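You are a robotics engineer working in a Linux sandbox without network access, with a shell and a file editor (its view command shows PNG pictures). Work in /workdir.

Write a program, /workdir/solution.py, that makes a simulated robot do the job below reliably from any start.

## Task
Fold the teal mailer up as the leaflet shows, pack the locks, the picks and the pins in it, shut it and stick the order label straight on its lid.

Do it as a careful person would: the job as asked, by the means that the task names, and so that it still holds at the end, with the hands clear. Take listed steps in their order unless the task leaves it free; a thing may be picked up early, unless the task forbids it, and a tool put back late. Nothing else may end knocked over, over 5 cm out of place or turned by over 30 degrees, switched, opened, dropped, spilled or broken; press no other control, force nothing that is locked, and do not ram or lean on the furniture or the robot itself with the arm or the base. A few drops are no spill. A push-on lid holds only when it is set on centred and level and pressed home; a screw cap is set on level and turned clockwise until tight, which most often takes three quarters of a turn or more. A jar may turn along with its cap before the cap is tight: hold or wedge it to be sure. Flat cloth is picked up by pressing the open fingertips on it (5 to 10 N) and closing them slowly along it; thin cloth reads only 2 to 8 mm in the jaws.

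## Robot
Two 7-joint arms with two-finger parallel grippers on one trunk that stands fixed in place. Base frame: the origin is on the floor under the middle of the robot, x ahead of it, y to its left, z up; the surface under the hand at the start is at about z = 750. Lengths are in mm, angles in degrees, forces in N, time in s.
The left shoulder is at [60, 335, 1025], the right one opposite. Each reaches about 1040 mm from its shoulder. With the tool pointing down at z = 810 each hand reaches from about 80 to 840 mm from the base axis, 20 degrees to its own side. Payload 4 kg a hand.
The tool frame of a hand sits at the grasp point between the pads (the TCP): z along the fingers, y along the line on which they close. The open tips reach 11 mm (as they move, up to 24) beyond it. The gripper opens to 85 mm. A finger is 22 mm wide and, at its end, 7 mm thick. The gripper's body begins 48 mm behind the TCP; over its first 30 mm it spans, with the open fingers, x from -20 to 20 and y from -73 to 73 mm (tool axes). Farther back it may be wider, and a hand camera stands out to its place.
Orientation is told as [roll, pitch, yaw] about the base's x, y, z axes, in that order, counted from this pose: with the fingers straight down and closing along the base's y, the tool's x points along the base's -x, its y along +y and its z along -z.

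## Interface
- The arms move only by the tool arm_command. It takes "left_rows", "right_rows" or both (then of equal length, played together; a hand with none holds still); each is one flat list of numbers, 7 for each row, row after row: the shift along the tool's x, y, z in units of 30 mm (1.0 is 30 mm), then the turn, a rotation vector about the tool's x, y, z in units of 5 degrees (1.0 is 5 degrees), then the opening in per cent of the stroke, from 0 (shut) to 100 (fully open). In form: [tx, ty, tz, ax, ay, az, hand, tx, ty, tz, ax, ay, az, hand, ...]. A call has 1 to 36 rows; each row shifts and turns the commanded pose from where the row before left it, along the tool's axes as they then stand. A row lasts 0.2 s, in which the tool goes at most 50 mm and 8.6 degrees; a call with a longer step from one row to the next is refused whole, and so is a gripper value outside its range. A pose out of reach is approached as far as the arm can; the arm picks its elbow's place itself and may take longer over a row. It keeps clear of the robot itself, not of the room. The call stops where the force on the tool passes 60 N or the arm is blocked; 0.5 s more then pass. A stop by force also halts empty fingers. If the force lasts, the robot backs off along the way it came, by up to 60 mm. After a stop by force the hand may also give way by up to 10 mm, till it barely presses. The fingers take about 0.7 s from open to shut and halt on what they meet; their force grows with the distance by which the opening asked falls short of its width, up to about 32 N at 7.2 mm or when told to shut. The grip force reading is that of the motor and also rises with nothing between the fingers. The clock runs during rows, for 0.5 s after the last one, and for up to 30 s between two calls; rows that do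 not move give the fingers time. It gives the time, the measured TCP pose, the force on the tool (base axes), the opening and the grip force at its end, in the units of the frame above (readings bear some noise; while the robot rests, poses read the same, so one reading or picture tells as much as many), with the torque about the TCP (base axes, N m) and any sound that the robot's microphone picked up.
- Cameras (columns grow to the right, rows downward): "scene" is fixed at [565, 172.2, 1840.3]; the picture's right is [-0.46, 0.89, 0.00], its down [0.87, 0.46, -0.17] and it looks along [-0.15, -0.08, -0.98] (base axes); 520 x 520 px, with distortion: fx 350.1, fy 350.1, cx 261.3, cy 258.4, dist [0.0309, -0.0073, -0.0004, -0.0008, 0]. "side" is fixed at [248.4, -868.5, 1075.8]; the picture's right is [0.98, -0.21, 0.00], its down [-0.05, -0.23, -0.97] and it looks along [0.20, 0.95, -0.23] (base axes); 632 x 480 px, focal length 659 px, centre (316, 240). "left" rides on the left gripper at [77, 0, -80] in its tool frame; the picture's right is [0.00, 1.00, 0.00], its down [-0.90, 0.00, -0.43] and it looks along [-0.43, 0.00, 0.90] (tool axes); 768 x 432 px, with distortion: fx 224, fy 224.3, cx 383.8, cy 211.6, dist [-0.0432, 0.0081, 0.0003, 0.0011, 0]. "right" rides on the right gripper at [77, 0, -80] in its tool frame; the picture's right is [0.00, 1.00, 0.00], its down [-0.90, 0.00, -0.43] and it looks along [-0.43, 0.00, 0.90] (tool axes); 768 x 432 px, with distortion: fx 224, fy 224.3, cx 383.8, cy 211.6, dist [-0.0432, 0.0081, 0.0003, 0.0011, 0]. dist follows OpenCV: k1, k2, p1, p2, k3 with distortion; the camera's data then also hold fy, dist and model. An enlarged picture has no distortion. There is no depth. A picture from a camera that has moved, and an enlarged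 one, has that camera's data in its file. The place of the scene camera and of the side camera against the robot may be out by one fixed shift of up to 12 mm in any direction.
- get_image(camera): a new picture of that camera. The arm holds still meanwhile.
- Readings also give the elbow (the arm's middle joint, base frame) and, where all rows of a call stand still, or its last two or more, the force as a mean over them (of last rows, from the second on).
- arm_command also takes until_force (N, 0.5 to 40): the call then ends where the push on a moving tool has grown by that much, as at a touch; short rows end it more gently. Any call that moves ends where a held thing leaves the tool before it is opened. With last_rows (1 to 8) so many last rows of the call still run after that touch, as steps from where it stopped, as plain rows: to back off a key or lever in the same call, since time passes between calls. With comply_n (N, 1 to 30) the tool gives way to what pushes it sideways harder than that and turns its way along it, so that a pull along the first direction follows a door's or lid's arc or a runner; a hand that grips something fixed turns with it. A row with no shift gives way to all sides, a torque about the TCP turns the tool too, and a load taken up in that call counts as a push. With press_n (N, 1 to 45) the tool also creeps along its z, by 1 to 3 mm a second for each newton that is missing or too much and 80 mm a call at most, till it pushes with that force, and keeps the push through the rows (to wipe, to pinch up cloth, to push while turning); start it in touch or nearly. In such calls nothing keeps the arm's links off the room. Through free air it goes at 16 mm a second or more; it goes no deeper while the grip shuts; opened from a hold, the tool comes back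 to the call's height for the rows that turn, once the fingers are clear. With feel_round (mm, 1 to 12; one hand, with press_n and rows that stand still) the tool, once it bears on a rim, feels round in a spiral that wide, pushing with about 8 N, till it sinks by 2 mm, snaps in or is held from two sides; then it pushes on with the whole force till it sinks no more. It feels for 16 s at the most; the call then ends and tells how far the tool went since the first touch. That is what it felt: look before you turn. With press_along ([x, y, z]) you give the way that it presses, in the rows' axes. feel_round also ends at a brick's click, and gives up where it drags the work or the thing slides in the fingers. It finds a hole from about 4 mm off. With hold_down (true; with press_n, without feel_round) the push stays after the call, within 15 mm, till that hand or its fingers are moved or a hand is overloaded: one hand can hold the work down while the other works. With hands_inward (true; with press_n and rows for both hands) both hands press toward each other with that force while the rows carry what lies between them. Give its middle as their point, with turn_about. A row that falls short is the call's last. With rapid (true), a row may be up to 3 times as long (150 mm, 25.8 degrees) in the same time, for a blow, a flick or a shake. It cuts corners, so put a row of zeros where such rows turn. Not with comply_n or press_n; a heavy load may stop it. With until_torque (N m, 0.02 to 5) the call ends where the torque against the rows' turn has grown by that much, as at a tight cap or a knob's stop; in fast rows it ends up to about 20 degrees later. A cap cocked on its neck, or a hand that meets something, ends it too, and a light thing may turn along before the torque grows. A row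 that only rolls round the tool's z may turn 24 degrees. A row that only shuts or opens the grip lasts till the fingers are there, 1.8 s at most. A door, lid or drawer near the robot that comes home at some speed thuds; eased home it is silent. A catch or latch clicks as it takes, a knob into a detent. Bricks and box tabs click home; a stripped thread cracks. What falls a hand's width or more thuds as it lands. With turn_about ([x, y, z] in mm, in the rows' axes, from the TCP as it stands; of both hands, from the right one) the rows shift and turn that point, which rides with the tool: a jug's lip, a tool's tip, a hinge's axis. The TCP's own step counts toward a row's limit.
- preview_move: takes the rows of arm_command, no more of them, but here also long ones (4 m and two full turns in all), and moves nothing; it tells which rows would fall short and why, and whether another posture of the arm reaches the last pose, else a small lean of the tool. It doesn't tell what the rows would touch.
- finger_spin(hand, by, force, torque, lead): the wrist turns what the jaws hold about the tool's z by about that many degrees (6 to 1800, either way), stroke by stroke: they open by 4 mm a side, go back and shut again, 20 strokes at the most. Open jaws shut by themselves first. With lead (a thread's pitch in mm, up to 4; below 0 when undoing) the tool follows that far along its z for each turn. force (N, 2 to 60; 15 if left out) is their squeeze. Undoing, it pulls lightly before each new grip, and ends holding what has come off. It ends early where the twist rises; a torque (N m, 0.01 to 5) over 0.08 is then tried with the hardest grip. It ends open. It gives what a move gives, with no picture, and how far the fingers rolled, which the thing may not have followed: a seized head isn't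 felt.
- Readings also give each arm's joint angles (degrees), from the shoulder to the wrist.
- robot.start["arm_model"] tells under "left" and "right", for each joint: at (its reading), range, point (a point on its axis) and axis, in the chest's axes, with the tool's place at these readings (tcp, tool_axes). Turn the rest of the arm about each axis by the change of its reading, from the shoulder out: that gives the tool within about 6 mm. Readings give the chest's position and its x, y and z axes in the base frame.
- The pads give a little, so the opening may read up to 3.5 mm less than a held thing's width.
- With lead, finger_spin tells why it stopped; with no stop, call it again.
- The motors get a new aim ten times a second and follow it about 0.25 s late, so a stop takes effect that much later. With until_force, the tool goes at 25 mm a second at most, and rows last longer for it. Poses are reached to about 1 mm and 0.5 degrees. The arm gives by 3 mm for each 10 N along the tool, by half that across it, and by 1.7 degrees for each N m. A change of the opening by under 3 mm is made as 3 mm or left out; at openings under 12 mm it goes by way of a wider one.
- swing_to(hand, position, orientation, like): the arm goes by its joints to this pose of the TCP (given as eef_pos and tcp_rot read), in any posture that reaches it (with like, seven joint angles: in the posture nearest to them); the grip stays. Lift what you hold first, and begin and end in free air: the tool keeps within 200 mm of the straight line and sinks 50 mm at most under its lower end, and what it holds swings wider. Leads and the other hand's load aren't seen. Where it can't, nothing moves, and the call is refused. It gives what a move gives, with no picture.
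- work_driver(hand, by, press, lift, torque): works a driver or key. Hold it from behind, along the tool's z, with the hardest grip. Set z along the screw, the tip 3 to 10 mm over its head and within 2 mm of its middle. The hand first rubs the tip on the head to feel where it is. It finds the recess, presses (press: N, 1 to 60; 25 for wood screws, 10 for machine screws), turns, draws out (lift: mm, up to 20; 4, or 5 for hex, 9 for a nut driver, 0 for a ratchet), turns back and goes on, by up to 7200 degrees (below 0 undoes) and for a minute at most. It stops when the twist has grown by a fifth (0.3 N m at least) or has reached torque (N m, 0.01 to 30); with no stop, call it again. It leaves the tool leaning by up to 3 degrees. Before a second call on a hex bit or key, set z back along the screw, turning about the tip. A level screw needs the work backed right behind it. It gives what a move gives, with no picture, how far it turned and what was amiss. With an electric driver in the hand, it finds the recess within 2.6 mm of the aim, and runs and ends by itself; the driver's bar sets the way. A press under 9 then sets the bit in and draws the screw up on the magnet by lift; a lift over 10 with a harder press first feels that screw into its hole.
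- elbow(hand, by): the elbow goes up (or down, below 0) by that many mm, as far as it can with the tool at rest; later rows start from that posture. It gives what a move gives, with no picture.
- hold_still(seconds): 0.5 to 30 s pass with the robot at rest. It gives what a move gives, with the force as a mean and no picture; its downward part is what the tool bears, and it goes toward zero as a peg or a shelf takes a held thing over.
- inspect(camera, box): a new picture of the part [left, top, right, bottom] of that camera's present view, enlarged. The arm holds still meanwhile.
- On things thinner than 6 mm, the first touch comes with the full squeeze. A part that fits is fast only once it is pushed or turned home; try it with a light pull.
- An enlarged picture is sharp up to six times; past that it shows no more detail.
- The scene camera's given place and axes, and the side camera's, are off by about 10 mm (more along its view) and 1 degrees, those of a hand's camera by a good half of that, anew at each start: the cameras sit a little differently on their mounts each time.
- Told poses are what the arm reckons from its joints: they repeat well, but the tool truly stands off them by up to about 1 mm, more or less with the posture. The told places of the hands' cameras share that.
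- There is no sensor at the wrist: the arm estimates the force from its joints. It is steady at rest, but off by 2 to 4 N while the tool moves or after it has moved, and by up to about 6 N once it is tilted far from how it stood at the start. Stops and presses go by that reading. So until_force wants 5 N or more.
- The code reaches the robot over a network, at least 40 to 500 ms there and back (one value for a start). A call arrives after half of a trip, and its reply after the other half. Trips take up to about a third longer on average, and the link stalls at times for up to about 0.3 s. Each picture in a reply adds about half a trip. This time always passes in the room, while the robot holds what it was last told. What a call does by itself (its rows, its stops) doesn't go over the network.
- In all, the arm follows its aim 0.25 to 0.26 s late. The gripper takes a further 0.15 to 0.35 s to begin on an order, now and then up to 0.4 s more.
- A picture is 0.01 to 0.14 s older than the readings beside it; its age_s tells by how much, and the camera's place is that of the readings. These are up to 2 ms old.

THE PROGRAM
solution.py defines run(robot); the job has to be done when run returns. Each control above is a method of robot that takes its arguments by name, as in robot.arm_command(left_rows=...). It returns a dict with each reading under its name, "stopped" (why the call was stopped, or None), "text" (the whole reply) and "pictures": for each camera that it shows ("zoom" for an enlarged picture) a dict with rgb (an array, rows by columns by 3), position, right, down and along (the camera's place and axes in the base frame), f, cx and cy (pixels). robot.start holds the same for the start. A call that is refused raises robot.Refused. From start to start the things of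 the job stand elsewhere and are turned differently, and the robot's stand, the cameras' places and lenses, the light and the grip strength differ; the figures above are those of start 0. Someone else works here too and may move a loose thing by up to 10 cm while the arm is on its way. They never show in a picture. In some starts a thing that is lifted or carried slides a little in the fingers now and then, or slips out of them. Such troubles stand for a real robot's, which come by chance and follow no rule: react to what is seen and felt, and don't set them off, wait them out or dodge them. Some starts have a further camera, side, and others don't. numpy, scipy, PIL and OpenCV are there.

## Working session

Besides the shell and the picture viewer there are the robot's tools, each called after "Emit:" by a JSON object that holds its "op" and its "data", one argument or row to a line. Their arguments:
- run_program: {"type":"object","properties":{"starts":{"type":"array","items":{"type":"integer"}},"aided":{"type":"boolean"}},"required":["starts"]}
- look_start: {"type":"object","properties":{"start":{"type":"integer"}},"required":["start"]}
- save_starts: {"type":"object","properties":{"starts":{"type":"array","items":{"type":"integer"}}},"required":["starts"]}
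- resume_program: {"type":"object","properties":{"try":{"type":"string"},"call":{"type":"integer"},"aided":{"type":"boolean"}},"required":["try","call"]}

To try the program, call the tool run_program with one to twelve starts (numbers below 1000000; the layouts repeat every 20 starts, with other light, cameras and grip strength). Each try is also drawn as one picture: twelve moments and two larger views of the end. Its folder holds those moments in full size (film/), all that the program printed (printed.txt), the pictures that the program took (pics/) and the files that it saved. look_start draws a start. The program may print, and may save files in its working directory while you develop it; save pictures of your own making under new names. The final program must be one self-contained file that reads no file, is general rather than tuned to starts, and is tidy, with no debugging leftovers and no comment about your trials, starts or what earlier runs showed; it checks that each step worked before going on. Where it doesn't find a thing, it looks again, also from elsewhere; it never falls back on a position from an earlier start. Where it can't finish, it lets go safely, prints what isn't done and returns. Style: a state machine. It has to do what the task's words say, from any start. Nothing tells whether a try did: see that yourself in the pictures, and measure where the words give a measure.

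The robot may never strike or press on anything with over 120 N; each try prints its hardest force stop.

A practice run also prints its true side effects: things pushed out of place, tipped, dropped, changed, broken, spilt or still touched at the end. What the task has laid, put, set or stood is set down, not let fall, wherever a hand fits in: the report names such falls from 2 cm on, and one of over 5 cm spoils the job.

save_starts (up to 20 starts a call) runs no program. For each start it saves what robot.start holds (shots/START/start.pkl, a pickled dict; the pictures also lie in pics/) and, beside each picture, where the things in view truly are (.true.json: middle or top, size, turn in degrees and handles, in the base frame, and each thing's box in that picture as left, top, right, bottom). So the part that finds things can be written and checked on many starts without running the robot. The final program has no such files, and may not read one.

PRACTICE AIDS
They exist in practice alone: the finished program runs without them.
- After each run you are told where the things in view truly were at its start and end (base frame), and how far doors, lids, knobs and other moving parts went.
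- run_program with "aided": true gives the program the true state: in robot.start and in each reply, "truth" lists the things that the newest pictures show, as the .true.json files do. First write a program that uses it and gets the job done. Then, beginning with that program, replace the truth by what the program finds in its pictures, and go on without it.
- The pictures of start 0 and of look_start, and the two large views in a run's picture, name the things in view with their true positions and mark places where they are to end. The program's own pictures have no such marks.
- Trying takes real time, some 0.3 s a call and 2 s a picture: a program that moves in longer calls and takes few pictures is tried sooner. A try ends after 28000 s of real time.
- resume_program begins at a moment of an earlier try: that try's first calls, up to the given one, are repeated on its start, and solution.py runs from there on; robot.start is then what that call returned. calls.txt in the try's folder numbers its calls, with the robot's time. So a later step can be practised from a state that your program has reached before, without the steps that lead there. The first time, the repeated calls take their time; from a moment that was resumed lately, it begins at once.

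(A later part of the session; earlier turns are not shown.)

```bash
cd /workdir && cat src/d_job.py src/e_fold.py
```

```text
# ---------------------------------------------------------------- the job

AHEAD = -90.0  # yaw of a frame whose v axis points away from the robot
BLANK_MIDDLE = vec(0, 74, 0)
WALL_V, WALL_U, WALL_HEIGHT = 51.5, 85.3, 55.5
LABEL_TO_BLANK = vec(-322, 62, 0)  # from the label on its feeder to where the blank's middle has room all round
FEEDER_HEIGHT, BOARD_HEIGHT = 75.0, 9.0
# Colour, size and place (u) in the box of each of the goods.
GOODS = {"locks": ("blue", (58, 36, 16), -47), "picks": ("red", (56, 38, 16), 39), "pins": ("yellow", (60, 32, 16), -5)}
EASY_X = 440.0  # how far ahead of the robot both arms reach all round the mailer

# A hand's hold on the mailer and its way out (both in the base frame), and the angles that flaps then spring to.
Hold = namedtuple("Hold", "aim way_out springs")


def under(edge):
    """Where the fingertips go to carry a raised edge on their side."""
    return vec(edge[0], edge[1], max(edge[2] - 14, 4))


def resting(axes):
    """The height of the fingertips' middle when they rest on flat card."""
    return CARD + half_breadth(axes, W)


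class Worker:
    """What all steps share: the arms, the eyes and what is known of the mailer."""

    def __init__(self, robot):
        self.robot, self.arms, self.sight = robot, Arms(robot), Sight(robot)
        self.box = Thing("mailer", "teal", mailer_panels(), CARD)
        self.label = Thing("label", "bright", {"face": Panel(mirrored([(45, -33), (45, 33)]))}, spacing=4)
        self.goods = {name: Thing(name, colour, block_panels(*size), spacing=4, folded=-90.0)
                      for name, (colour, size, _) in GOODS.items()}
        self.holds, self.loads = {}, self.arms.loads
        self.attempt, self.place = 0, None

    def move(self, routes, step=MAX_SHIFT):
        self.arms.move(self.box.frame, routes, step)

    def fly(self, aims, height=110):
        self.arms.fly(self.box.frame, aims, height)

    def tip(self, side):
        return self.box.frame.to_local(self.arms.now(side).tip)

    def angle(self, flap):
        return self.box.state[flap]

    def keep(self, side, aim, way_out, **springs):
        frame = self.box.frame
        self.holds[side] = Hold(frame.aim_to_base(aim), [frame.aim_to_base(step) for step in way_out], springs)

    def held(self, side):
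        return self.box.frame.aim_to_local(self.holds[side].aim)

    def let_go(self, side):
        if side in self.holds:
            hold = self.holds.pop(side)
            self.box.state.update(hold.springs)
            self.arms.move(BASE, {side: hold.way_out}, 20)

    def check_grip(self, side, what, low=1.0, high=7.0):
        if not low < self.arms.reading(side, "opening") < high:
            raise Setback(f"the fingers do not hold the {what}")

    def sound(self, side, aim):
        """Lowers the fingertips to a little under the bench's level and returns the height that they get to."""
        self.move({side: [shifted(aim, -6 * W)]}, 4)
        return self.tip(side)[2]

    def look(self, height=150):
        """Pictures from the free hands, which go up beside the mailer for that."""
        stances = {side: Aim(vec(165 * side, -40, height), leaning(35 * side, 0, -side * U), STROKE)
                   for side in HAND if side not in self.holds and side not in self.loads}
        self.arms.fly(Frame(*self.box.frame.origin, AHEAD), stances, height)
        return [self.sight.view(HAND[side]) for side in stances]

    def observe(self, expected=None):
        """Finds the mailer anew, and the angles of the flaps that should now stand about as expected."""
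        box, expected = self.box, expected or {}
        box.state.update(expected)
        bent = {flap: 4 for flap in list(box.panels)[1:] if abs(box.state[flap]) > 3}
        doubts = {"x": 5, "y": 5, "yaw": 3, **bent, **dict.fromkeys(expected, 8)}
        before, views = dict(box.state), self.look()
        for radius, swing in ((0, 0), (30, 20), (130, 48)):
            box.state.update(before)
            if radius:
                self.sight.search(box, views, radius, np.arange(-swing, swing + 1, 4), 3 + radius / 40)
            for flap, angle in [*expected.items()] * 2:
                self.sight.scan(box, views, flap, np.arange(min(angle - 30, 0), max(angle + 50, 100), 5), angle)
            if self.sight.fit(box, views, doubts, (8, 4, 2)) > 0.45:
                return
        box.state.update(before)
        raise Setback("the mailer is not in sight")

    def check(self, flap, low, high):
        if not low <= self.angle(flap) <= high:
            raise Setback(f"the {flap} flap stands at {self.angle(flap):.0f} degrees")


class Finder(Worker):
    """Finding the blank and the label, and putting the blank where it can be worked on."""

    def find_blank(self):
        """Fits the flat blank to views from several sides, which also shows how the cameras sit on the hands."""
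        pictures = self.robot.start if self.attempt == 0 else self.robot.get_image(camera="scene")
        views = [self.sight.view(camera, pictures) for camera in self.sight.mounts if camera in pictures["pictures"]]
        middle = Frame(*self.sight.densest(views, "teal", BENCH_Z), AHEAD)
        self.arms.unwind(320)
        views = []
        for u, v, w, lean, camera in ((150, 0, 240 + 30 * self.attempt, 0, V), (130, -30, 140, 0, U), (150, -30, 120, 35, -U)):
            self.arms.fly(middle, {side: Aim(vec(u * side, v, w), leaning(lean * side, 0, camera * (side, 1, 1)), STROKE)
                                   for side in HAND}, w)
            views += [self.sight.view(hand) for hand in HAND.values()]
        self.box.frame = Frame(*self.sight.densest(views[:2], "teal", BENCH_Z), AHEAD).moved(-45 * V)
        turns = np.arange(-48, 49, 4) if self.attempt == 0 else np.arange(-180, 180, 4)
        self.sight.search(self.box, views[:2], 70, turns, 7, 45 * V)
        if self.sight.fit(self.box, views, {"x": 20, "y": 20, "yaw": 10}, (12, 6, 3, 2), HAND.values()) < 0.55:
            raise Setback("the blank is not in sight")

    def find_label(self):
        """Looks for the label on its feeder, to the right of the blank."""
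        middle = Frame(*self.box.frame.to_base(BLANK_MIDDLE), AHEAD)
        self.label.frame = middle.moved(FEEDER_HEIGHT * W - LABEL_TO_BLANK + 30 * U)
        self.locate_label(90 + 50 * self.attempt)
        self.place = Frame(*self.label.frame.origin[:2], BENCH_Z, self.label.frame.yaw).moved(LABEL_TO_BLANK - BLANK_MIDDLE)

    def locate_label(self, radius):
        frame, views = self.label.frame, []
        for u, lean in ((-20, 10), (110, 45)):
            self.arms.fly(frame, {RIGHT: Aim(vec(u + 50, 10, 30 + radius / 2), leaning(lean, 0, -U), STROKE)}, 150)
            views.append(self.sight.view("right"))
        self.sight.search(self.label, views, radius, np.arange(-9, 10, 3), 3)
        if self.sight.fit(self.label, views, {"x": 5, "y": 5, "z": 0.5, "yaw": 4}) < 0.5:
            self.label.frame = frame
            raise Setback("the label is not in sight")

    def drag_to(self, goal):
        """Drags the blank to the goal with two fingers pressed on it."""
        upright = leaning(0, 0, V)
        finger = aims_with(upright)
        for _ in range(5):
            self.observe()
            start = self.box.frame
            shift = start.to_local(goal.to_base(BLANK_MIDDLE)) - BLANK_MIDDLE
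            twist = wrap(goal.yaw - start.yaw)
            if np.linalg.norm(shift) < 6 and abs(twist) < 2:
                return
            self.fly({side: finger(110 * side, 30, 20) for side in HAND}, 60)
            pressed = {side: finger(110 * side, 30, resting(upright), 0, 0, -10) for side in HAND}
            self.move({side: [pressed[side]] for side in HAND}, 6)
            frames = [start.moved(BLANK_MIDDLE + shift * t, twist * t).moved(-BLANK_MIDDLE) for t in np.linspace(0, 1, 7)]
            self.arms.move(BASE, {side: [frame.aim_to_base(pressed[side]) for frame in frames] for side in HAND}, 8)
            self.box.frame = frames[-1]
            self.move({side: [finger(110 * side, 30, 30)] for side in HAND}, 15)
        raise Setback("the blank does not follow the fingers")

    def square_up(self):
        """Brings the blank to its working place, where a fingertip before it has either bench or free air under it."""
        nearer = np.clip(self.place.origin[0] - EASY_X, 0, 55)
        self.drag_to(self.place.moved(-nearer * V))
        if nearer < 40:
            finger = aims_with(leaning(0, 1, -V))
            self.fly({RIGHT: finger(22, -124, 20)})
            beyond_edge = self.sound(RIGHT, finger(22, -124, 0)) < -3.8
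            self.move({RIGHT: [finger(22, -124, 20)]})
            if beyond_edge:
                self.drag_to(self.box.frame.moved(-20 * V))


class Folder(Finder):
    """Folding the blank up into an open box."""

    def lift_edge(self, side, axes, touch, inward, force, holder):
        """Jams the fingertips against a flap's cut edge and rises with it, while the other hand holds the blank.

        touch(angle) is the fingertips' place when the flap stands at that angle. Let go,
        the flap stays up a little; the fingers end on the bench, ready to get under it."""
        force *= 1 + 0.15 * self.attempt
        braced = {-side: [pushing(holder, holder.push - force * inward)]}
        offset = W * self.sound(side, Aim(touch(0) - 6 * inward, axes))
        for _ in range(4):
            self.move({side: [Aim(touch(0) + offset, axes, 0, force * inward - 3 * W)], **braced}, 4)
            miss = (self.tip(side) - touch(0) - offset) @ inward
            offset += miss * inward
            if abs(miss) < 0.6 or offset @ inward > 7:
                break
        if offset @ inward < 7:  # otherwise the flap is up already
            self.move({side: [Aim(touch(angle) + offset, axes, 0,
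                                  force * inward + W * ramp(angle, (0, -3), (3, force / 4), (20, 0), (45, -3)))
                              for angle in range(0, 46, 3)], **braced}, 4)
        outside = touch(0) - 10 * inward
        self.move({side: [Aim(outside + W * max(self.tip(side)[2], 3), axes), Aim(outside + 3 * W, axes)], -side: [holder]}, 12)

    def fold_front(self):
        """Raises the front wall and bends it well over, so that it springs back to upright."""
        flat, upright = leaning(-40, 0, -U), leaning(0, 1, -V)
        holder, finger, low = aims_with(flat), aims_with(upright), resting(flat)

        def touch(angle):
            return vec(22, -WALL_V - 11 - 55 * cos(angle) - HALF * sin(angle), 53 * sin(angle))

        def behind(angle):
            if angle <= 90:
                return finger(*under(touch(angle)))
            force = ramp(angle, (134, 4), (144, 14))
            return finger(22, -WALL_V - 11 - HALF * sin(angle) - 42 * cos(angle), HALF - HALF * cos(angle) + 42 * sin(angle),
                          0, force * sin(angle), force * cos(angle))

        self.fly({LEFT: holder(30, -5, 25), RIGHT: finger(22, -124, 20)})
        self.move({LEFT: [holder(30, -5, low, 0, 0, -38)]}, 8)
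        self.lift_edge(RIGHT, upright, touch, V, 21, holder(30, -5, low, 0, 0, -38))
        self.move({LEFT: [holder(30, -5, 20), holder(0, 32, 20)]}, 20)
        self.move({LEFT: [holder(0, 32, low), holder(0, 32, low, 0, -3, -30)]}, 10)
        self.move({RIGHT: [behind(angle) for angle in (*range(15, 136, 8), 138, 141, 144, 147, 150, 152)]}, 10)
        self.arms.wait(5 + 3 * self.attempt)
        self.move({RIGHT: [behind(angle) for angle in range(142, 64, -15)] + [finger(22, -110, 90)]}, 20)
        self.move({LEFT: [holder(0, 32, 20), holder(-100, 32, 150)]})
        self.observe({"front": 88, "left front ear": -28, "right front ear": -28})
        self.check("front", 78, 110)

    def hold_floor(self):
        """Presses the floor to the bench with the right hand."""
        if RIGHT not in self.holds:
            axes = leaning(10, 0, U)
            aim = Aim(vec(-15, -1, resting(axes)), axes)
            self.fly({RIGHT: shifted(aim, 15 * W)})
            self.keep(RIGHT, pushing(aim, -30 * W), [shifted(aim, 20 * W), shifted(aim, vec(60, -10, 130))])
            self.move({RIGHT: [self.held(RIGHT)]}, 8)

    def crease_lid(self):
        """Lifts the lid by its left wing and pushes it upright, which leaves it standing open enough to be gripped."""
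        outward = unit([-0.33, 0.944, 0])
        upright = leaning(*-outward[:2], outward)

        def touch(angle):
            return vec(-97, 107 + 87.3 * cos(angle) + HALF * sin(angle), 85 * sin(angle)) + 11 * outward

        def behind(angle):
            return Aim(under(touch(angle)), leaning(-ramp(angle, (25, 0), (70, 20)), 0, outward))

        self.hold_floor()
        self.fly({LEFT: Aim(touch(0) + 7 * outward + 15 * W, upright)})
        self.lift_edge(LEFT, upright, touch, -outward, 13, self.held(RIGHT))
        self.move({LEFT: [behind(angle) for angle in range(0, 105, 8)]}, 12)
        self.move({LEFT: [behind(80), behind(60), shifted(behind(50), vec(-20, 20, 80))]}, 25)
        self.observe({"lid": 45})
        self.check("lid", 25, 80)

    @staticmethod
    def on_lid(wall, lean, up=58.0, gap=0.0, push=(0, 0, 0)):
        """The left hand's grip on the lid's edge, for a back wall at that angle and a lid leaning back by `lean`."""
        tilt = turn(U, -lean)
        hinge = vec(0, WALL_V + WALL_HEIGHT * cos(wall), HALF + WALL_HEIGHT * sin(wall))
        return Aim(hinge + tilt @ (-68, 0, up), tilt @ leaning(-45, 0, U), gap, vec(*push))

    def grip_lid(self, wall):
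        """Gathers the lid upright in the closing jaws, presses it on its hinge and returns how far up it they are."""
        seen = self.on_lid(self.angle("back"), 90 - self.angle("back") - self.angle("lid")).tip + (-10, -3, 3)
        last = self.on_lid(wall, 0)

        def closing(share, gap):
            return self.on_lid(wall, wall / 2 * (1 - share), gap=gap)._replace(tip=seen + share * (last.tip - seen))

        self.fly({LEFT: drawn_back(shifted(closing(0, STROKE), -35 * U), 60)})
        self.move({LEFT: [closing(0, STROKE)]})
        self.move({LEFT: [closing(0.5, 55), closing(0.9, 23), closing(1, 14), last, last, last]}, 18)
        self.move({LEFT: [pushing(last, -20 * W)]}, 4)
        self.check_grip(LEFT, "lid")
        return 58 + self.tip(LEFT)[2] - last.tip[2]

    def keep_lid(self, lean, up):
        """Holds the back wall upright by the lid, which leans back out of the other hand's way."""
        slack = partial(self.on_lid, 72, 52, up)
        self.keep(LEFT, self.on_lid(88, lean, up, push=(0, -1, -16)),
                  [self.on_lid(88, lean, up), slack(), slack(34), slack(60), shifted(slack(60), -80 * U)], back=70, lid=-30)
        self.box.state.update(back=88, lid=2 - lean)
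        self.move({LEFT: [self.held(LEFT)]}, 12)

    def hold_lid(self):
        if LEFT not in self.holds:
            self.hold_front()
            self.keep_lid(40, self.grip_lid(88))
        self.let_go(RIGHT)

    def fold_back(self):
        """Grips the lid and uses it as a handle to raise the back wall and bend it well over."""
        def raising(wall):
            return self.on_lid(wall, ramp(wall, (first, 0), (first + 30, 0), (max(90, first + 40), 25), (135, 28)), up, push=(
                0, ramp(wall, (0, 0), (70, -3), (90, -4), (135, 2)), ramp(wall, (45, 1), (70, -8), (90, -18), (135, -15))))

        self.hold_floor()
        first = 0 if self.angle("back") < 25 else 88
        up = self.grip_lid(first)
        self.move({LEFT: [raising(wall) for wall in range(first + 2, 93, 9)]}, 10)
        self.let_go(RIGHT)
        self.move({LEFT: [raising(wall) for wall in (100, 110, 117, 123, 129, 133)]}, 10)
        self.arms.wait(3 + 2 * self.attempt)
        self.move({LEFT: [self.on_lid(wall, lean, up, push=(0, 0, -16)) for wall, lean in ((120, 34), (105, 42))]}, 10)
        self.keep_lid(52, up)
        self.observe({"back": 88})
        self.check("back", 78, 118)

    def pinch(self, side, aim, way_in, down):
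        """Comes down over a wall with open jaws, shuts them on it and keeps it pressed to the bench."""
        spread = aim._replace(gap=38)
        self.fly({side: shifted(spread, way_in)})
        self.move({side: [spread]}, 25)
        self.keep(side, pushing(aim, -down * W), [aim, regapped(aim, 38), shifted(spread, way_in)])
        self.move({side: [aim._replace(gap=21), aim, aim, aim, self.held(side)]}, 7)
        self.check_grip(side, "wall", high=13)

    def hold_front(self):
        if RIGHT not in self.holds:
            self.pinch(RIGHT, Aim(vec(45, -WALL_V, 20), leaning(12, 0, U)), vec(20, -4, 90), 4)
            self.box.state["front"] = 90

    def fold_ear(self, side, end):
        """Sweeps one ear of the front (end -1) or back (end +1) wall inward, far past square."""
        wall, lean, first = ("back", 40, 0) if end > 0 else ("front", 20, -25)
        axes = leaning(lean * side, 0, -end * side * U)
        up = vec(0, end * cos(self.angle(wall)), sin(self.angle(wall)))
        inward, outward = end * np.cross(U, up), side * U
        root = vec(85 * side, WALL_V * end, HALF) + up * (5 + 11 * sin(lean))

        def behind(angle):
            away = outward * sin(angle) - inward * cos(angle)
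            tip = root + 33 * (outward * cos(angle) + inward * sin(angle)) + away * (HALF + half_breadth(axes, away))
            return Aim(vec(*tip[:2], max(tip[2], 6 + 11 * sin(lean))), axes)

        start = shifted(behind(first), vec(4 * side, 16 * end, 0))
        clear = shifted(start, vec(4 * side, 14 * min(end, 0), 0))
        self.fly({side: drawn_back(clear, 110)})
        self.move({side: [clear, start]})
        self.move({side: [behind(angle) for angle in np.linspace(first, 158, 14)]}, 14)
        self.arms.wait(3 + 2 * self.attempt)
        self.move({side: [behind(angle) for angle in (137, 116, 95, 75)] + [drawn_back(behind(75), 60)]}, 20)

    def fold_ears(self, side):
        """Folds both ears of a side in, while the other hand holds the box."""
        if side == RIGHT:
            self.hold_lid()
        else:
            self.hold_front()
            self.let_go(LEFT)
            self.observe({"back": 70, "lid": -30})
        for end, ear in ((1, HAND[side] + " back ear"), (-1, HAND[side] + " front ear")):
            if self.angle(ear) < 70:
                self.fold_ear(side, end)
                self.observe({ear: 86})
                self.check(ear, 70, 135)

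    def raise_side(self, side):
        """Lifts a side flap's end, then grips it and pulls the outer wall upright; it springs back part way."""
        outer, top, inner = (f"{HAND[side]} {part}" for part in ("outer", "top", "inner"))
        if side == LEFT:
            self.hold_front()
        else:
            self.hold_lid()
            self.observe()
        upright = leaning(-side, 0, -side * U)
        finger = aims_with(upright)

        def touch(angle):
            return vec(side * (158 + 57 * cos(angle) + HALF * sin(angle)), -25, 55 * sin(angle))

        def grip(u, w, gap=0):
            return Aim(vec(side * u, -12, w), leaning(0, 0, V), gap)

        def raising(wall, gap=0):
            return grip(88 + WALL_HEIGHT * cos(wall) + ramp(wall, (0, 4.6), (90, 0)), 26.5 + WALL_HEIGHT * sin(wall), gap)

        if self.angle(outer) < 25:
            self.fly({side: finger(221 * side, -25, 15)})
            self.lift_edge(side, upright, touch, -side * U, 8, pushing(self.held(-side), -14 * W))
            self.move({side: [finger(*under(touch(angle))) for angle in range(0, 97, 12)]}, 14)
            self.move({side: [finger(205 * side, -25, 42), finger(205 * side, -25, 80)]})
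            self.fly({side: grip(175, 80, 64)}, 80)
            self.move({side: [grip(175, 26, 64)]})
            self.move({side: [grip(160, 26, 38), grip(149, 26, 13), *[grip(148, 26)] * 3]}, 8)
            self.check_grip(side, "side flap")
            self.move({side: [raising(wall) for wall in range(10, 91, 10)]}, 11)
            self.move({side: [raising(70), raising(60, 42), raising(55, 60), grip(125, 115, 60)]}, 25)
            self.observe({outer: 42, top: 15, inner: 10})
        self.check(outer, 25, 80)

    def iron_side(self, side):
        """Bends a side flap over close to the wall's top and presses on that, so that both creases there give."""
        def finger(u, w, lean, inward=0, down=0):
            return Aim(vec(side * u, -12, w), leaning(side * lean, 0, V), 0, vec(-side * inward, 0, -down))

        self.fly({side: finger(190, 55, 25)}, 125)
        self.move({side: [finger(150, 48, 25), finger(115, 62, 25), finger(96, 68, 25)]}, 14)
        self.move({side: [finger(*key) for key in ((87, 69, 20, 4, 3), (82, 66, 10, 4, 6), (81, 62, 0, 3, 12),
                                                   (81, 60, -6, 3, 22), (81, 58, -12, 3, 32))]}, 3)
        self.arms.wait(2)
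        self.move({side: [finger(79, 62, -12), finger(95, 75, 0), finger(150, 120, 15)]}, 15)

    def lock_side(self, side):
        """Squeezes the doubled wall, strokes its tab down into the floor's slot and presses it home from above."""
        def astride(w, gap, force=0):
            return Aim(vec(side * WALL_U, -12, w), leaning(0, 0, V), gap, -force * W)

        self.move({side: [astride(15, 15), regapped(astride(15, 15), 7.5)]})
        self.move({side: [astride(9, 7.5, 20)]}, 3)
        low = astride(self.tip(side)[2], 7.5)
        self.move({side: [low, regapped(low, 38)]})
        self.move({side: [astride(80, 38), regapped(astride(80, 38), 0), astride(66, 0)]})
        self.move({side: [astride(58, 0, 30)]}, 4)
        self.move({side: [astride(90, 0)]})

    def roll_side(self, side):
        """Rolls a side flap over the ears and locks it. The jaws stay near the fold, so that both its creases bend."""
        outer, top, inner = (f"{HAND[side]} {part}" for part in ("outer", "top", "inner"))
        if side == RIGHT:
            self.hold_lid()
        else:
            self.pinch(RIGHT, Aim(vec(WALL_U, -12, 28), leaning(0, 0, V)), 60 * W, 8)
            self.observe()

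        def jaws(lean, gap, u, w):
            """Open jaws whose outer pad ends at u, w."""
            return Aim(vec(side * (u - gap / 2 * cos(lean)), -12, w + gap / 2 * sin(lean)), leaning(side * lean, 0, V), gap)

        self.iron_side(side)
        self.fly({side: jaws(30, 45, 215, 100)}, 120)
        self.move({side: [jaws(30, 45, 205, 50)]})
        self.move({side: [jaws(*key) for key in ((30, 45, 150, 48), (30, 45, 120, 47), (30, 45, 92, 46), (20, 42, 91, 40),
                                                 (10, 40, 91, 34), (0, 38, 91, 28), (0, 32, 91, 14), (0, 23, 92, 14), (0, 15, 91, 15))]}, 9)
        self.lock_side(side)
        self.let_go(-side)
        self.box.state.update({"back": 89, "front": 89, top: 90, inner: 90})
        self.observe({outer: 90, "lid": -30})
        if self.angle(outer) < 80:
            self.box.state.update({top: 45, inner: 55})
            raise Setback(f"the {HAND[side]} wall did not lock")

    def make_room(self):
        """Slides the box away from the leaflet's stand, and from the robot if it is too near for the lid."""
        wanted = self.place.moved(vec(-50, np.clip(EASY_X - 30 - self.place.origin[0], -55, 55), 0))
        shift = self.box.frame.to_local(wanted.origin)
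        if np.linalg.norm(shift) > 15:
            grip = Aim(vec(WALL_U, -12, 28), leaning(0, 0, V))
            self.pinch(RIGHT, grip, 60 * W, 0)
            self.move({RIGHT: [grip, shifted(grip, shift)]}, 10)
            self.box.frame = self.box.frame.moved(shift)
            del self.holds[RIGHT]
            self.move({RIGHT: [regapped(grip, 38), shifted(regapped(grip, 38), 60 * W)]})
            self.observe()
```

```bash
cd /workdir && cat src/f_pack.py src/g_shut.py src/h_label.py src/z_run.py
```

```text
class Packer(Folder):
    """Putting the goods into the box."""

    def pinpoint(self, thing, views, radius):
        """Fits one of the goods, starting within that radius of where it is thought to be; its height takes two views."""
        self.sight.search(thing, views, radius, np.arange(-90, 90, 10), 3)
        return self.sight.fit(thing, views, {"x": 4, "y": 4, "z": 6 if len(views) > 1 else 1, "yaw": 8}, (5, 3, 2)) > 0.55

    def spot(self, thing):
        """Looks for one of the goods to the left of the mailer, then over the rest of the bench."""
        home = Frame(*self.place.origin, AHEAD)
        for u, v, w in ((-390, 30, 230), (-200, 0, 260), (-450, 130, 280), (-330, -60, 280)):
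            self.arms.fly(home, {LEFT: Aim(vec(u, v, w), leaning(0, 0, V), STROKE)}, 160)
            view = self.sight.view("left")
            for place in self.sight.blobs(view, thing.colour, BENCH_Z + BOARD_HEIGHT + 12):
                thing.frame = Frame(*place + 4 * W, 0)
                if self.pinpoint(thing, [view], 9):
                    return
        raise Setback(f"the {thing.name} are not in sight")

    def take(self, thing, width):
        """Grips one of the goods across its width, after a last look from just above it."""
        for _ in range(3):
            before = thing.frame
            outward = bearing(before.origin - SHOULDER[LEFT]) - 45
            frame = Frame(*before.origin, outward + wrap(before.yaw - outward, 180))
            views = []
            for v, height in ((50, 110), (-30, 70)):
                self.arms.fly(frame, {LEFT: Aim(vec(0, v, 55), leaning(0, 0, U), STROKE)}, height)
                views.append(self.sight.view("left"))
            if not self.pinpoint(thing, views, 12):
                self.spot(thing)
            elif np.linalg.norm(thing.frame.origin - before.origin) < 15:
                break
        else:
            raise Setback(f"the {thing.name} do not stay in place")
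        frame = Frame(*thing.frame.origin, frame.yaw + wrap(thing.frame.yaw - frame.yaw, 180))
        around = Aim(-9 * W, leaning(0, 0, U), width)
        self.arms.move(frame, {LEFT: [shifted(regapped(around, width + 18), up * W) for up in (45, 20, 0)]}, 14)
        self.arms.move(frame, {LEFT: [regapped(around, width - 2.5)]})
        self.check_grip(LEFT, thing.name, width - 2.2, width + 4)
        self.loads[LEFT] = frame.aim_to_base(regapped(around, width - 2.5))

    def pack(self, name):
        """Carries one of the goods over the wall and sets it down on the box's floor."""
        thing, (_, (_, width, height), u) = self.goods[name], GOODS[name]
        self.spot(thing)
        if not self.is_packed(thing):
            self.take(thing, width)
            # Beside a wall the hand leans toward the middle; between two others the fingertips stay above them.
            lean = -18 * np.sign(u) if abs(u) > 20 else 0
            low = CARD + 1 + (7 * cos(lean) + width / 2 * abs(sin(lean)) if lean else 10)
            down = regapped(Aim(vec(u, 3, low), leaning(lean, 0, -V), width), width - 2.5)
            self.fly({LEFT: Aim(vec(-160, 0, 50), leaning(0, 0, -V), down.gap)}, 50)
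            self.move({LEFT: [Aim(vec(-160, 0, 85), leaning(0, 0, -V), down.gap), down._replace(tip=vec(u, 3, 90))]})
            if not self.carries():
                raise Setback(f"the {name} slipped out of the fingers")
            self.move({LEFT: [shifted(down, 25 * W), shifted(down, 10 * W), down]}, 15)
            del self.loads[LEFT]
            free = regapped(down, width + 5)
            self.move({LEFT: [free, drawn_back(free, 25), shifted(drawn_back(free, 25), 60 * W)]}, 25)
            self.fly({LEFT: Aim(vec(u / 2, 25, 125), leaning(0, 0, -V), STROKE)})
            thing.frame = self.box.frame.moved(vec(u, 3, CARD + height), 90)
            if not (self.pinpoint(thing, [self.sight.view("left")], 15) and self.is_packed(thing)):
                raise Setback(f"the {name} are not seen in the box")

    def carries(self):
        return LEFT in self.loads and self.arms.reading(LEFT, "opening") > self.loads[LEFT].gap + 0.3

    def is_packed(self, thing):
        u, v, w = self.box.frame.to_local(thing.frame.origin)
        return abs(u) < 70 and abs(v) < 35 and w < 45


class Closer(Packer):
    """Creasing the lid's flaps and shutting the lid with all three inside the box."""

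    HINGE = vec(0, 52.5, 56.8)
    PUSH_AT = 65.0  # how far from its hinge a finger pushes the lid shut

    def by_lid(self, u, ahead, up, axes, gap=0.0):
        """An aim so far in front of the upright lid and so far above its hinge."""
        return Aim(self.HINGE + (u, -ahead, up), axes, gap)

    def take_lid(self):
        """Holds the lid upright in the left hand."""
        if LEFT not in self.holds:
            self.observe({"lid": self.angle("lid")})
            lean = 1 - self.angle("lid")
            grip, upright = self.on_lid(89, lean, 54), self.on_lid(89, 0, 54)
            self.fly({LEFT: drawn_back(regapped(grip, STROKE), 90)})
            self.move({LEFT: [regapped(grip, STROKE), grip, self.on_lid(89, lean / 2, 54), upright]})
            self.check_grip(LEFT, "lid")
            self.keep(LEFT, upright, [regapped(upright, 50), drawn_back(regapped(upright, 50), 75)], lid=-20)
            self.box.state["lid"] = 1

    def crease_tuck(self):
        axes = leaning(0, 0, V)

        def behind(angle):
            return self.by_lid(25, 32 * sin(angle) - HALF * cos(angle) + ramp(angle, (70, -11), (110, 11)),
                               100 + 32 * cos(angle) + HALF * sin(angle), axes)

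        self.take_lid()
        self.fly({RIGHT: self.by_lid(25, -30, 132, axes)}, 230)
        self.move({RIGHT: [behind(angle) for angle in np.linspace(0, 145, 12)]}, 12)
        self.arms.wait(2 + 2 * self.attempt)
        self.move({RIGHT: [behind(130), behind(110), behind(90), self.by_lid(25, 30, 170, axes),
                           self.by_lid(130, 30, 170, axes)]}, 25)
        self.observe({"tuck": 75})
        self.check("tuck", 55, 110)

    def by_wing(self, side, ahead, out, gap=0.0):
        """Jaws that come from the side, their front pad so far ahead of the lid and so far out from the wing's crease."""
        return self.by_lid(side * (83.5 + out), ahead - gap / 2, 46 + 0.3 * max(out, 0), leaning(55 * side, 0, -side * U), gap)

    def double_wing(self, side):
        """Pushes a wing forward, slides narrowing jaws over it and the lid, and stays shut on the two."""
        at = partial(self.by_wing, side)
        self.move({side: [at(*key) for key in ((-9, 28), (8, 28), (22, 20), (32, 8), (32, -4), (28, -14))]}, 12)
        self.move({side: [at(28, -4), at(28, 36), *[at(30, 36, 54)] * 3]}, 20)
        self.move({side: [at(*key) for key in ((30, 12, 50), (29, 0, 44), (26, -14, 36), (19, -24, 26), (14, -30, 16.5),
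                                               (14, -30, 16.5))]}, 10)
        way_out = [at(*key) for key in ((14, -30, 18), (14, -30, 18), (18, -26, 24), (22, -15, 32), (24, 0, 38), (24, 20, 40),
                                        (24, 70, 40), (0, 130, 40))]
        self.keep(side, self.by_lid(53 * side, HALF, 46, way_out[0].axes), way_out, **{HAND[side] + " wing": 100})
        self.move({side: [self.held(side)] * 4})
        self.check_grip(side, "lid with its wing", 4.2, 14)
        self.box.state[HAND[side] + " wing"] = 170

    def crease_wings(self):
        """Each hand in turn holds the lid while the other creases a wing; the right hand keeps hold of it."""
        self.take_lid()
        self.fly({RIGHT: self.by_wing(RIGHT, -30, 90)})
        self.move({RIGHT: [self.by_wing(RIGHT, -25, 28)]})
        self.double_wing(RIGHT)
        self.let_go(LEFT)
        self.move({LEFT: [*[self.by_wing(LEFT, -45, 70)] * 3, self.by_wing(LEFT, -45, 28)]})
        self.double_wing(LEFT)
        self.let_go(LEFT)
        self.box.state["lid"] = 1
        self.observe()

    def hold_wall(self):
        """Presses on top of the left wall, outside the lid's way."""
        aim = Aim(vec(-91.8, -10, 56.9), leaning(-22, 0, -U))
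        self.fly({LEFT: shifted(aim, 10 * W)})
        self.keep(LEFT, pushing(aim, -30 * W), [shifted(aim, 10 * W), shifted(aim, vec(-70, 0, 80))])
        self.move({LEFT: [self.held(LEFT)]}, 7)

    def fork(self, opening, lean, gap):
        """Open jaws whose rear pad ends on the lid, which stands open by that angle; `lean` is toward the robot."""
        ahead, up = self.lid_point(opening) + gap / 2 * vec(cos(lean), -sin(lean))
        return self.by_lid(10, ahead, up, leaning(0, -lean, U), gap)

    def lid_point(self, opening):
        return self.PUSH_AT * vec(cos(opening), sin(opening)) + HALF * vec(-sin(opening), cos(opening))

    def tucking(self, opening, tuck, lever=24):
        """The fork whose front pad, so far from the tuck's crease, also holds the tuck bent to that angle."""
        slope = opening - tuck
        span = (100 * vec(cos(opening), sin(opening)) + lever * vec(cos(slope), sin(slope))
                + HALF * vec(-sin(slope), cos(slope)) - self.lid_point(opening))
        return self.fork(opening, -bearing(span), np.linalg.norm(span))

    def shut_lid(self):
        """One finger pushes the lid down while the other steers the tuck in behind the front wall."""
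        self.hold_wall()
        self.let_go(RIGHT)
        if self.angle("lid") < 20:
            first, astride = 115, self.by_lid(10, 40 - STROKE / 2, self.PUSH_AT, leaning(0, 0, U), STROKE)
        else:
            first = max(90 - self.angle("lid"), 35)
            astride = self.fork(first + 5, 0, STROKE)
        self.fly({RIGHT: astride}, 210)
        self.move({RIGHT: [self.fork(opening, 0, STROKE) for opening in np.linspace(first, 35, 9)]}, 12)
        self.move({RIGHT: [self.fork(35, 0, 70), *(self.tucking(*key) for key in (
            (35, 80), (35, 97), (35, 114), (35, 114), (28, 114), (19, 112), (14, 107, 18), (9, 102, 12)))]}, 5)
        self.move({RIGHT: [self.fork(*key) for key in ((8, 11, 42), (7, 9, 47), (6, 7, 52), (4, 5, 57), (2, 5, 57))]}, 4)
        self.move({RIGHT: [pushing(self.fork(0, 5, 57), -12 * W)]}, 2)
        self.move({RIGHT: [shifted(self.fork(0, 5, 57), 80 * W)]})
        self.let_go(LEFT)
        self.observe({"lid": 91, "tuck": 90, "left wing": 90, "right wing": 90})
        self.check("lid", 78, 105)


class Labeller(Closer):
    """Taking the label from its feeder and sticking it on the lid."""

    LID_TOP = 57.0
    LABEL_ON_LID = vec(19.5, 1, LID_TOP)

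    def fetch_label(self):
        """Slides the right hand's jaws over the label's free edge from the side, shuts them and peels it off."""
        self.label.colour = "bright"
        self.locate_label(15 + 60 * self.attempt)
        frame, axes = self.label.frame, leaning(85, 0, V)
        spread, shut = aims_with(axes, 21), aims_with(axes)
        self.arms.fly(frame, {RIGHT: spread(75, -25, 1)}, 150)
        self.arms.move(frame, {RIGHT: [spread(27, -25, 0.5), *[shut(27, -25, 0.5)] * 4]}, 10)
        self.loads[RIGHT] = frame.aim_to_base(shut(27, -25, 0.5))
        self.arms.move(frame, {RIGHT: [shut(27, -25, 10), shut(27, -22, 30), shut(27, -22, 70)]}, 4)

    def see_label(self, expected, pitch, radius):
        """Fits the label over the teal lid from above; returns whether it is there."""
        self.fly({LEFT: Aim(vec(-20, 0, 140), leaning(-35, 0, U), STROKE)}, 140)
        view = self.sight.view("left")
        self.label.colour, self.label.frame, self.label.state["pitch"] = "not teal", expected, pitch
        self.sight.search(self.label, [view], radius, np.arange(-30, 31, 3), 2)
        self.sight.fit(self.label, [view], {"x": 3, "y": 3, "z": 3, "yaw": 4}, (8, 4, 3))
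        return view.evidence("teal")[self.label.cover(view)].mean() < -0.4

    def lay_label(self):
        """Holds the label over the lid, corrects its place by sight, and lowers it under a finger of the left hand."""
        self.observe()
        axes, finger = leaning(70, 0, V), aims_with(leaning(0, 0, -U))
        shut, spread = aims_with(axes), aims_with(axes, 17)
        # The hand is steered in a frame that is moved until the label hangs straight over its place.
        wanted, frame = self.box.frame.moved(self.LABEL_ON_LID + (-2, 0, 27)), self.box.frame
        self.arms.fly(frame, {RIGHT: shut(42, -24, 100)}, 140)
        for _ in range(3):
            if not self.see_label(wanted, -25, 24):
                del self.loads[RIGHT]
                raise Setback("the label is not in the fingers", "fetch the label")
            twist, shift = wrap(wanted.yaw - self.label.frame.yaw), (wanted.origin - self.label.frame.origin) * (1, 1, 0)
            pivot = self.label.frame.origin
            frame = Frame(*(pivot + turn(W, twist) @ (frame.origin - pivot) + shift), frame.yaw + twist)
            self.arms.move(frame, {RIGHT: [shut(42, -24, 100)]}, 8)
            if abs(twist) < 2 and np.linalg.norm(shift) < 3:
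                break
        self.arms.move(frame, {RIGHT: [shut(42, -24, 81)]}, 3)
        self.fly({LEFT: finger(-5, -10, 85)}, 130)
        self.arms.move(frame, {RIGHT: [*[spread(42, -24, 81)] * 3, spread(44, -24, 74)]}, 3)
        del self.loads[RIGHT]
        self.move({LEFT: [finger(-5, -10, 66), finger(-5, -10, self.LID_TOP, 0, 0, -12)]}, 4)
        self.arms.move(frame, {RIGHT: [spread(80, -24, 74)]}, 3)
        self.arms.move(frame, {RIGHT: [spread(130, -24, 90), spread(170, -24, 140)]}, 10)
        self.move({LEFT: [finger(-5, -10, 80)]})
        if not self.see_label(self.box.frame.moved(self.LABEL_ON_LID), 0, 20):
            self.arms.move(frame, {RIGHT: [shut(170, -24, 140)]})
            self.loads[RIGHT] = self.arms.now(RIGHT)
            raise Setback("the label did not stay on the lid")

    def press_label(self):
        """Presses the label down all over, from the end that already sticks, and checks how it and the lid sit."""
        finger = aims_with(leaning(0, 0, -U))
        spots = [self.LABEL_ON_LID + (u, v, 0) for u in (-33, -11, 11, 33) for v in (0, 24, -24)]
        self.fly({LEFT: finger(*spots[0] + 12 * W)}, 80)
        self.move({LEFT: [aim for spot in spots for aim in (
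            finger(*spot + 10 * W), *[finger(*spot - W, 0, 0, -10)] * 2, finger(*spot + 10 * W))]}, 13)
        self.observe({"lid": 91})
        self.check("lid", 78, 105)
        found = self.see_label(self.box.frame.moved(self.LABEL_ON_LID), 0, 30)
        self.look()
        if not found or abs(wrap(self.label.frame.yaw - self.box.frame.yaw)) > 8:
            raise Setback("the label is not seen straight on the lid")


class Job(Labeller):
    """The state machine: each state does one step and checks it; a setback repeats it or an earlier one."""

    ATTEMPTS = 4

    def __init__(self, robot):
        super().__init__(robot)
        self.states = {
            "find the blank": self.find_blank,
            "find the label": self.find_label,
            "square the blank up": self.square_up,
            "fold the front wall": self.fold_front,
            "crease the lid": self.crease_lid,
            "fold the back wall": self.fold_back,
            "fold the right ears": partial(self.fold_ears, RIGHT),
            "fold the left ears": partial(self.fold_ears, LEFT),
            "raise the left side": partial(self.raise_side, LEFT),
            "raise the right side": partial(self.raise_side, RIGHT),
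            "roll the right side": partial(self.roll_side, RIGHT),
            "roll the left side": partial(self.roll_side, LEFT),
            "make room": self.make_room,
            **{f"pack the {name}": partial(self.pack, name) for name in GOODS},
            "crease the tuck": self.crease_tuck,
            "crease the wings": self.crease_wings,
            "shut the lid": self.shut_lid,
            "fetch the label": self.fetch_label,
            "lay the label": self.lay_label,
            "press the label down": self.press_label,
        }
        self.state = next(iter(self.states))

    def put_back(self, side):
        """Sets a carried thing down where it was taken."""
        aim = self.loads.pop(side)
        self.arms.fly(BASE, {side: aim}, 100)
        self.arms.move(BASE, {side: [regapped(aim, aim.gap + 20), drawn_back(regapped(aim, aim.gap + 20), 70)]}, 20)

    def free_hands(self, for_good=False):
        """Takes both hands off the mailer without dragging it along; only the label stays in the hand for another go."""
        self.arms.wait(1)
        if not self.carries():
            self.loads.pop(LEFT, None)
        for side in sorted(HAND, key=lambda side: side in self.holds):
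            try:
                if side in self.holds:
                    self.let_go(side)
                elif side not in self.loads:
                    now = self.arms.now(side)
                    grips = now.gap > self.arms.poses[side].gap + 1
                    loose = regapped(now, min(now.gap + 25, STROKE)) if grips else now
                    self.arms.move(BASE, {side: [loose, drawn_back(loose, 70 * (now.tip[2] < BENCH_Z + 140))]}, 20)
                elif side == LEFT or for_good:
                    self.put_back(side)
            except (Setback, self.robot.Refused) as trouble:
                print(f"While freeing the {HAND[side]} hand: {trouble}")

    def recover(self):
        self.free_hands()
        if self.place is not None:
            self.observe({flap: self.angle(flap) for flap in list(self.box.panels)[1:]})

    def run(self):
        order, setbacks, troubled = [*self.states, None], Counter(), False
        while self.state and setbacks[self.state] < self.ATTEMPTS:
            self.attempt = setbacks[self.state]
            try:
                if troubled:
                    self.recover()
                self.states[self.state]()
                self.state, troubled = order[order.index(self.state) + 1], False
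            except (Setback, self.robot.Refused) as trouble:
                print(f"Setback in '{self.state}': {trouble}")
                redo = getattr(trouble, "redo", None) or self.state
                setbacks.update({self.state, redo})
                self.state, troubled = redo, True
        if self.state:
            self.free_hands(for_good=True)
            print("Not done:", ", ".join(order[order.index(self.state):-1]))
        else:
            print("The mailer is folded, packed, shut and labelled.")


def run(robot):
    Job(robot).run()
```

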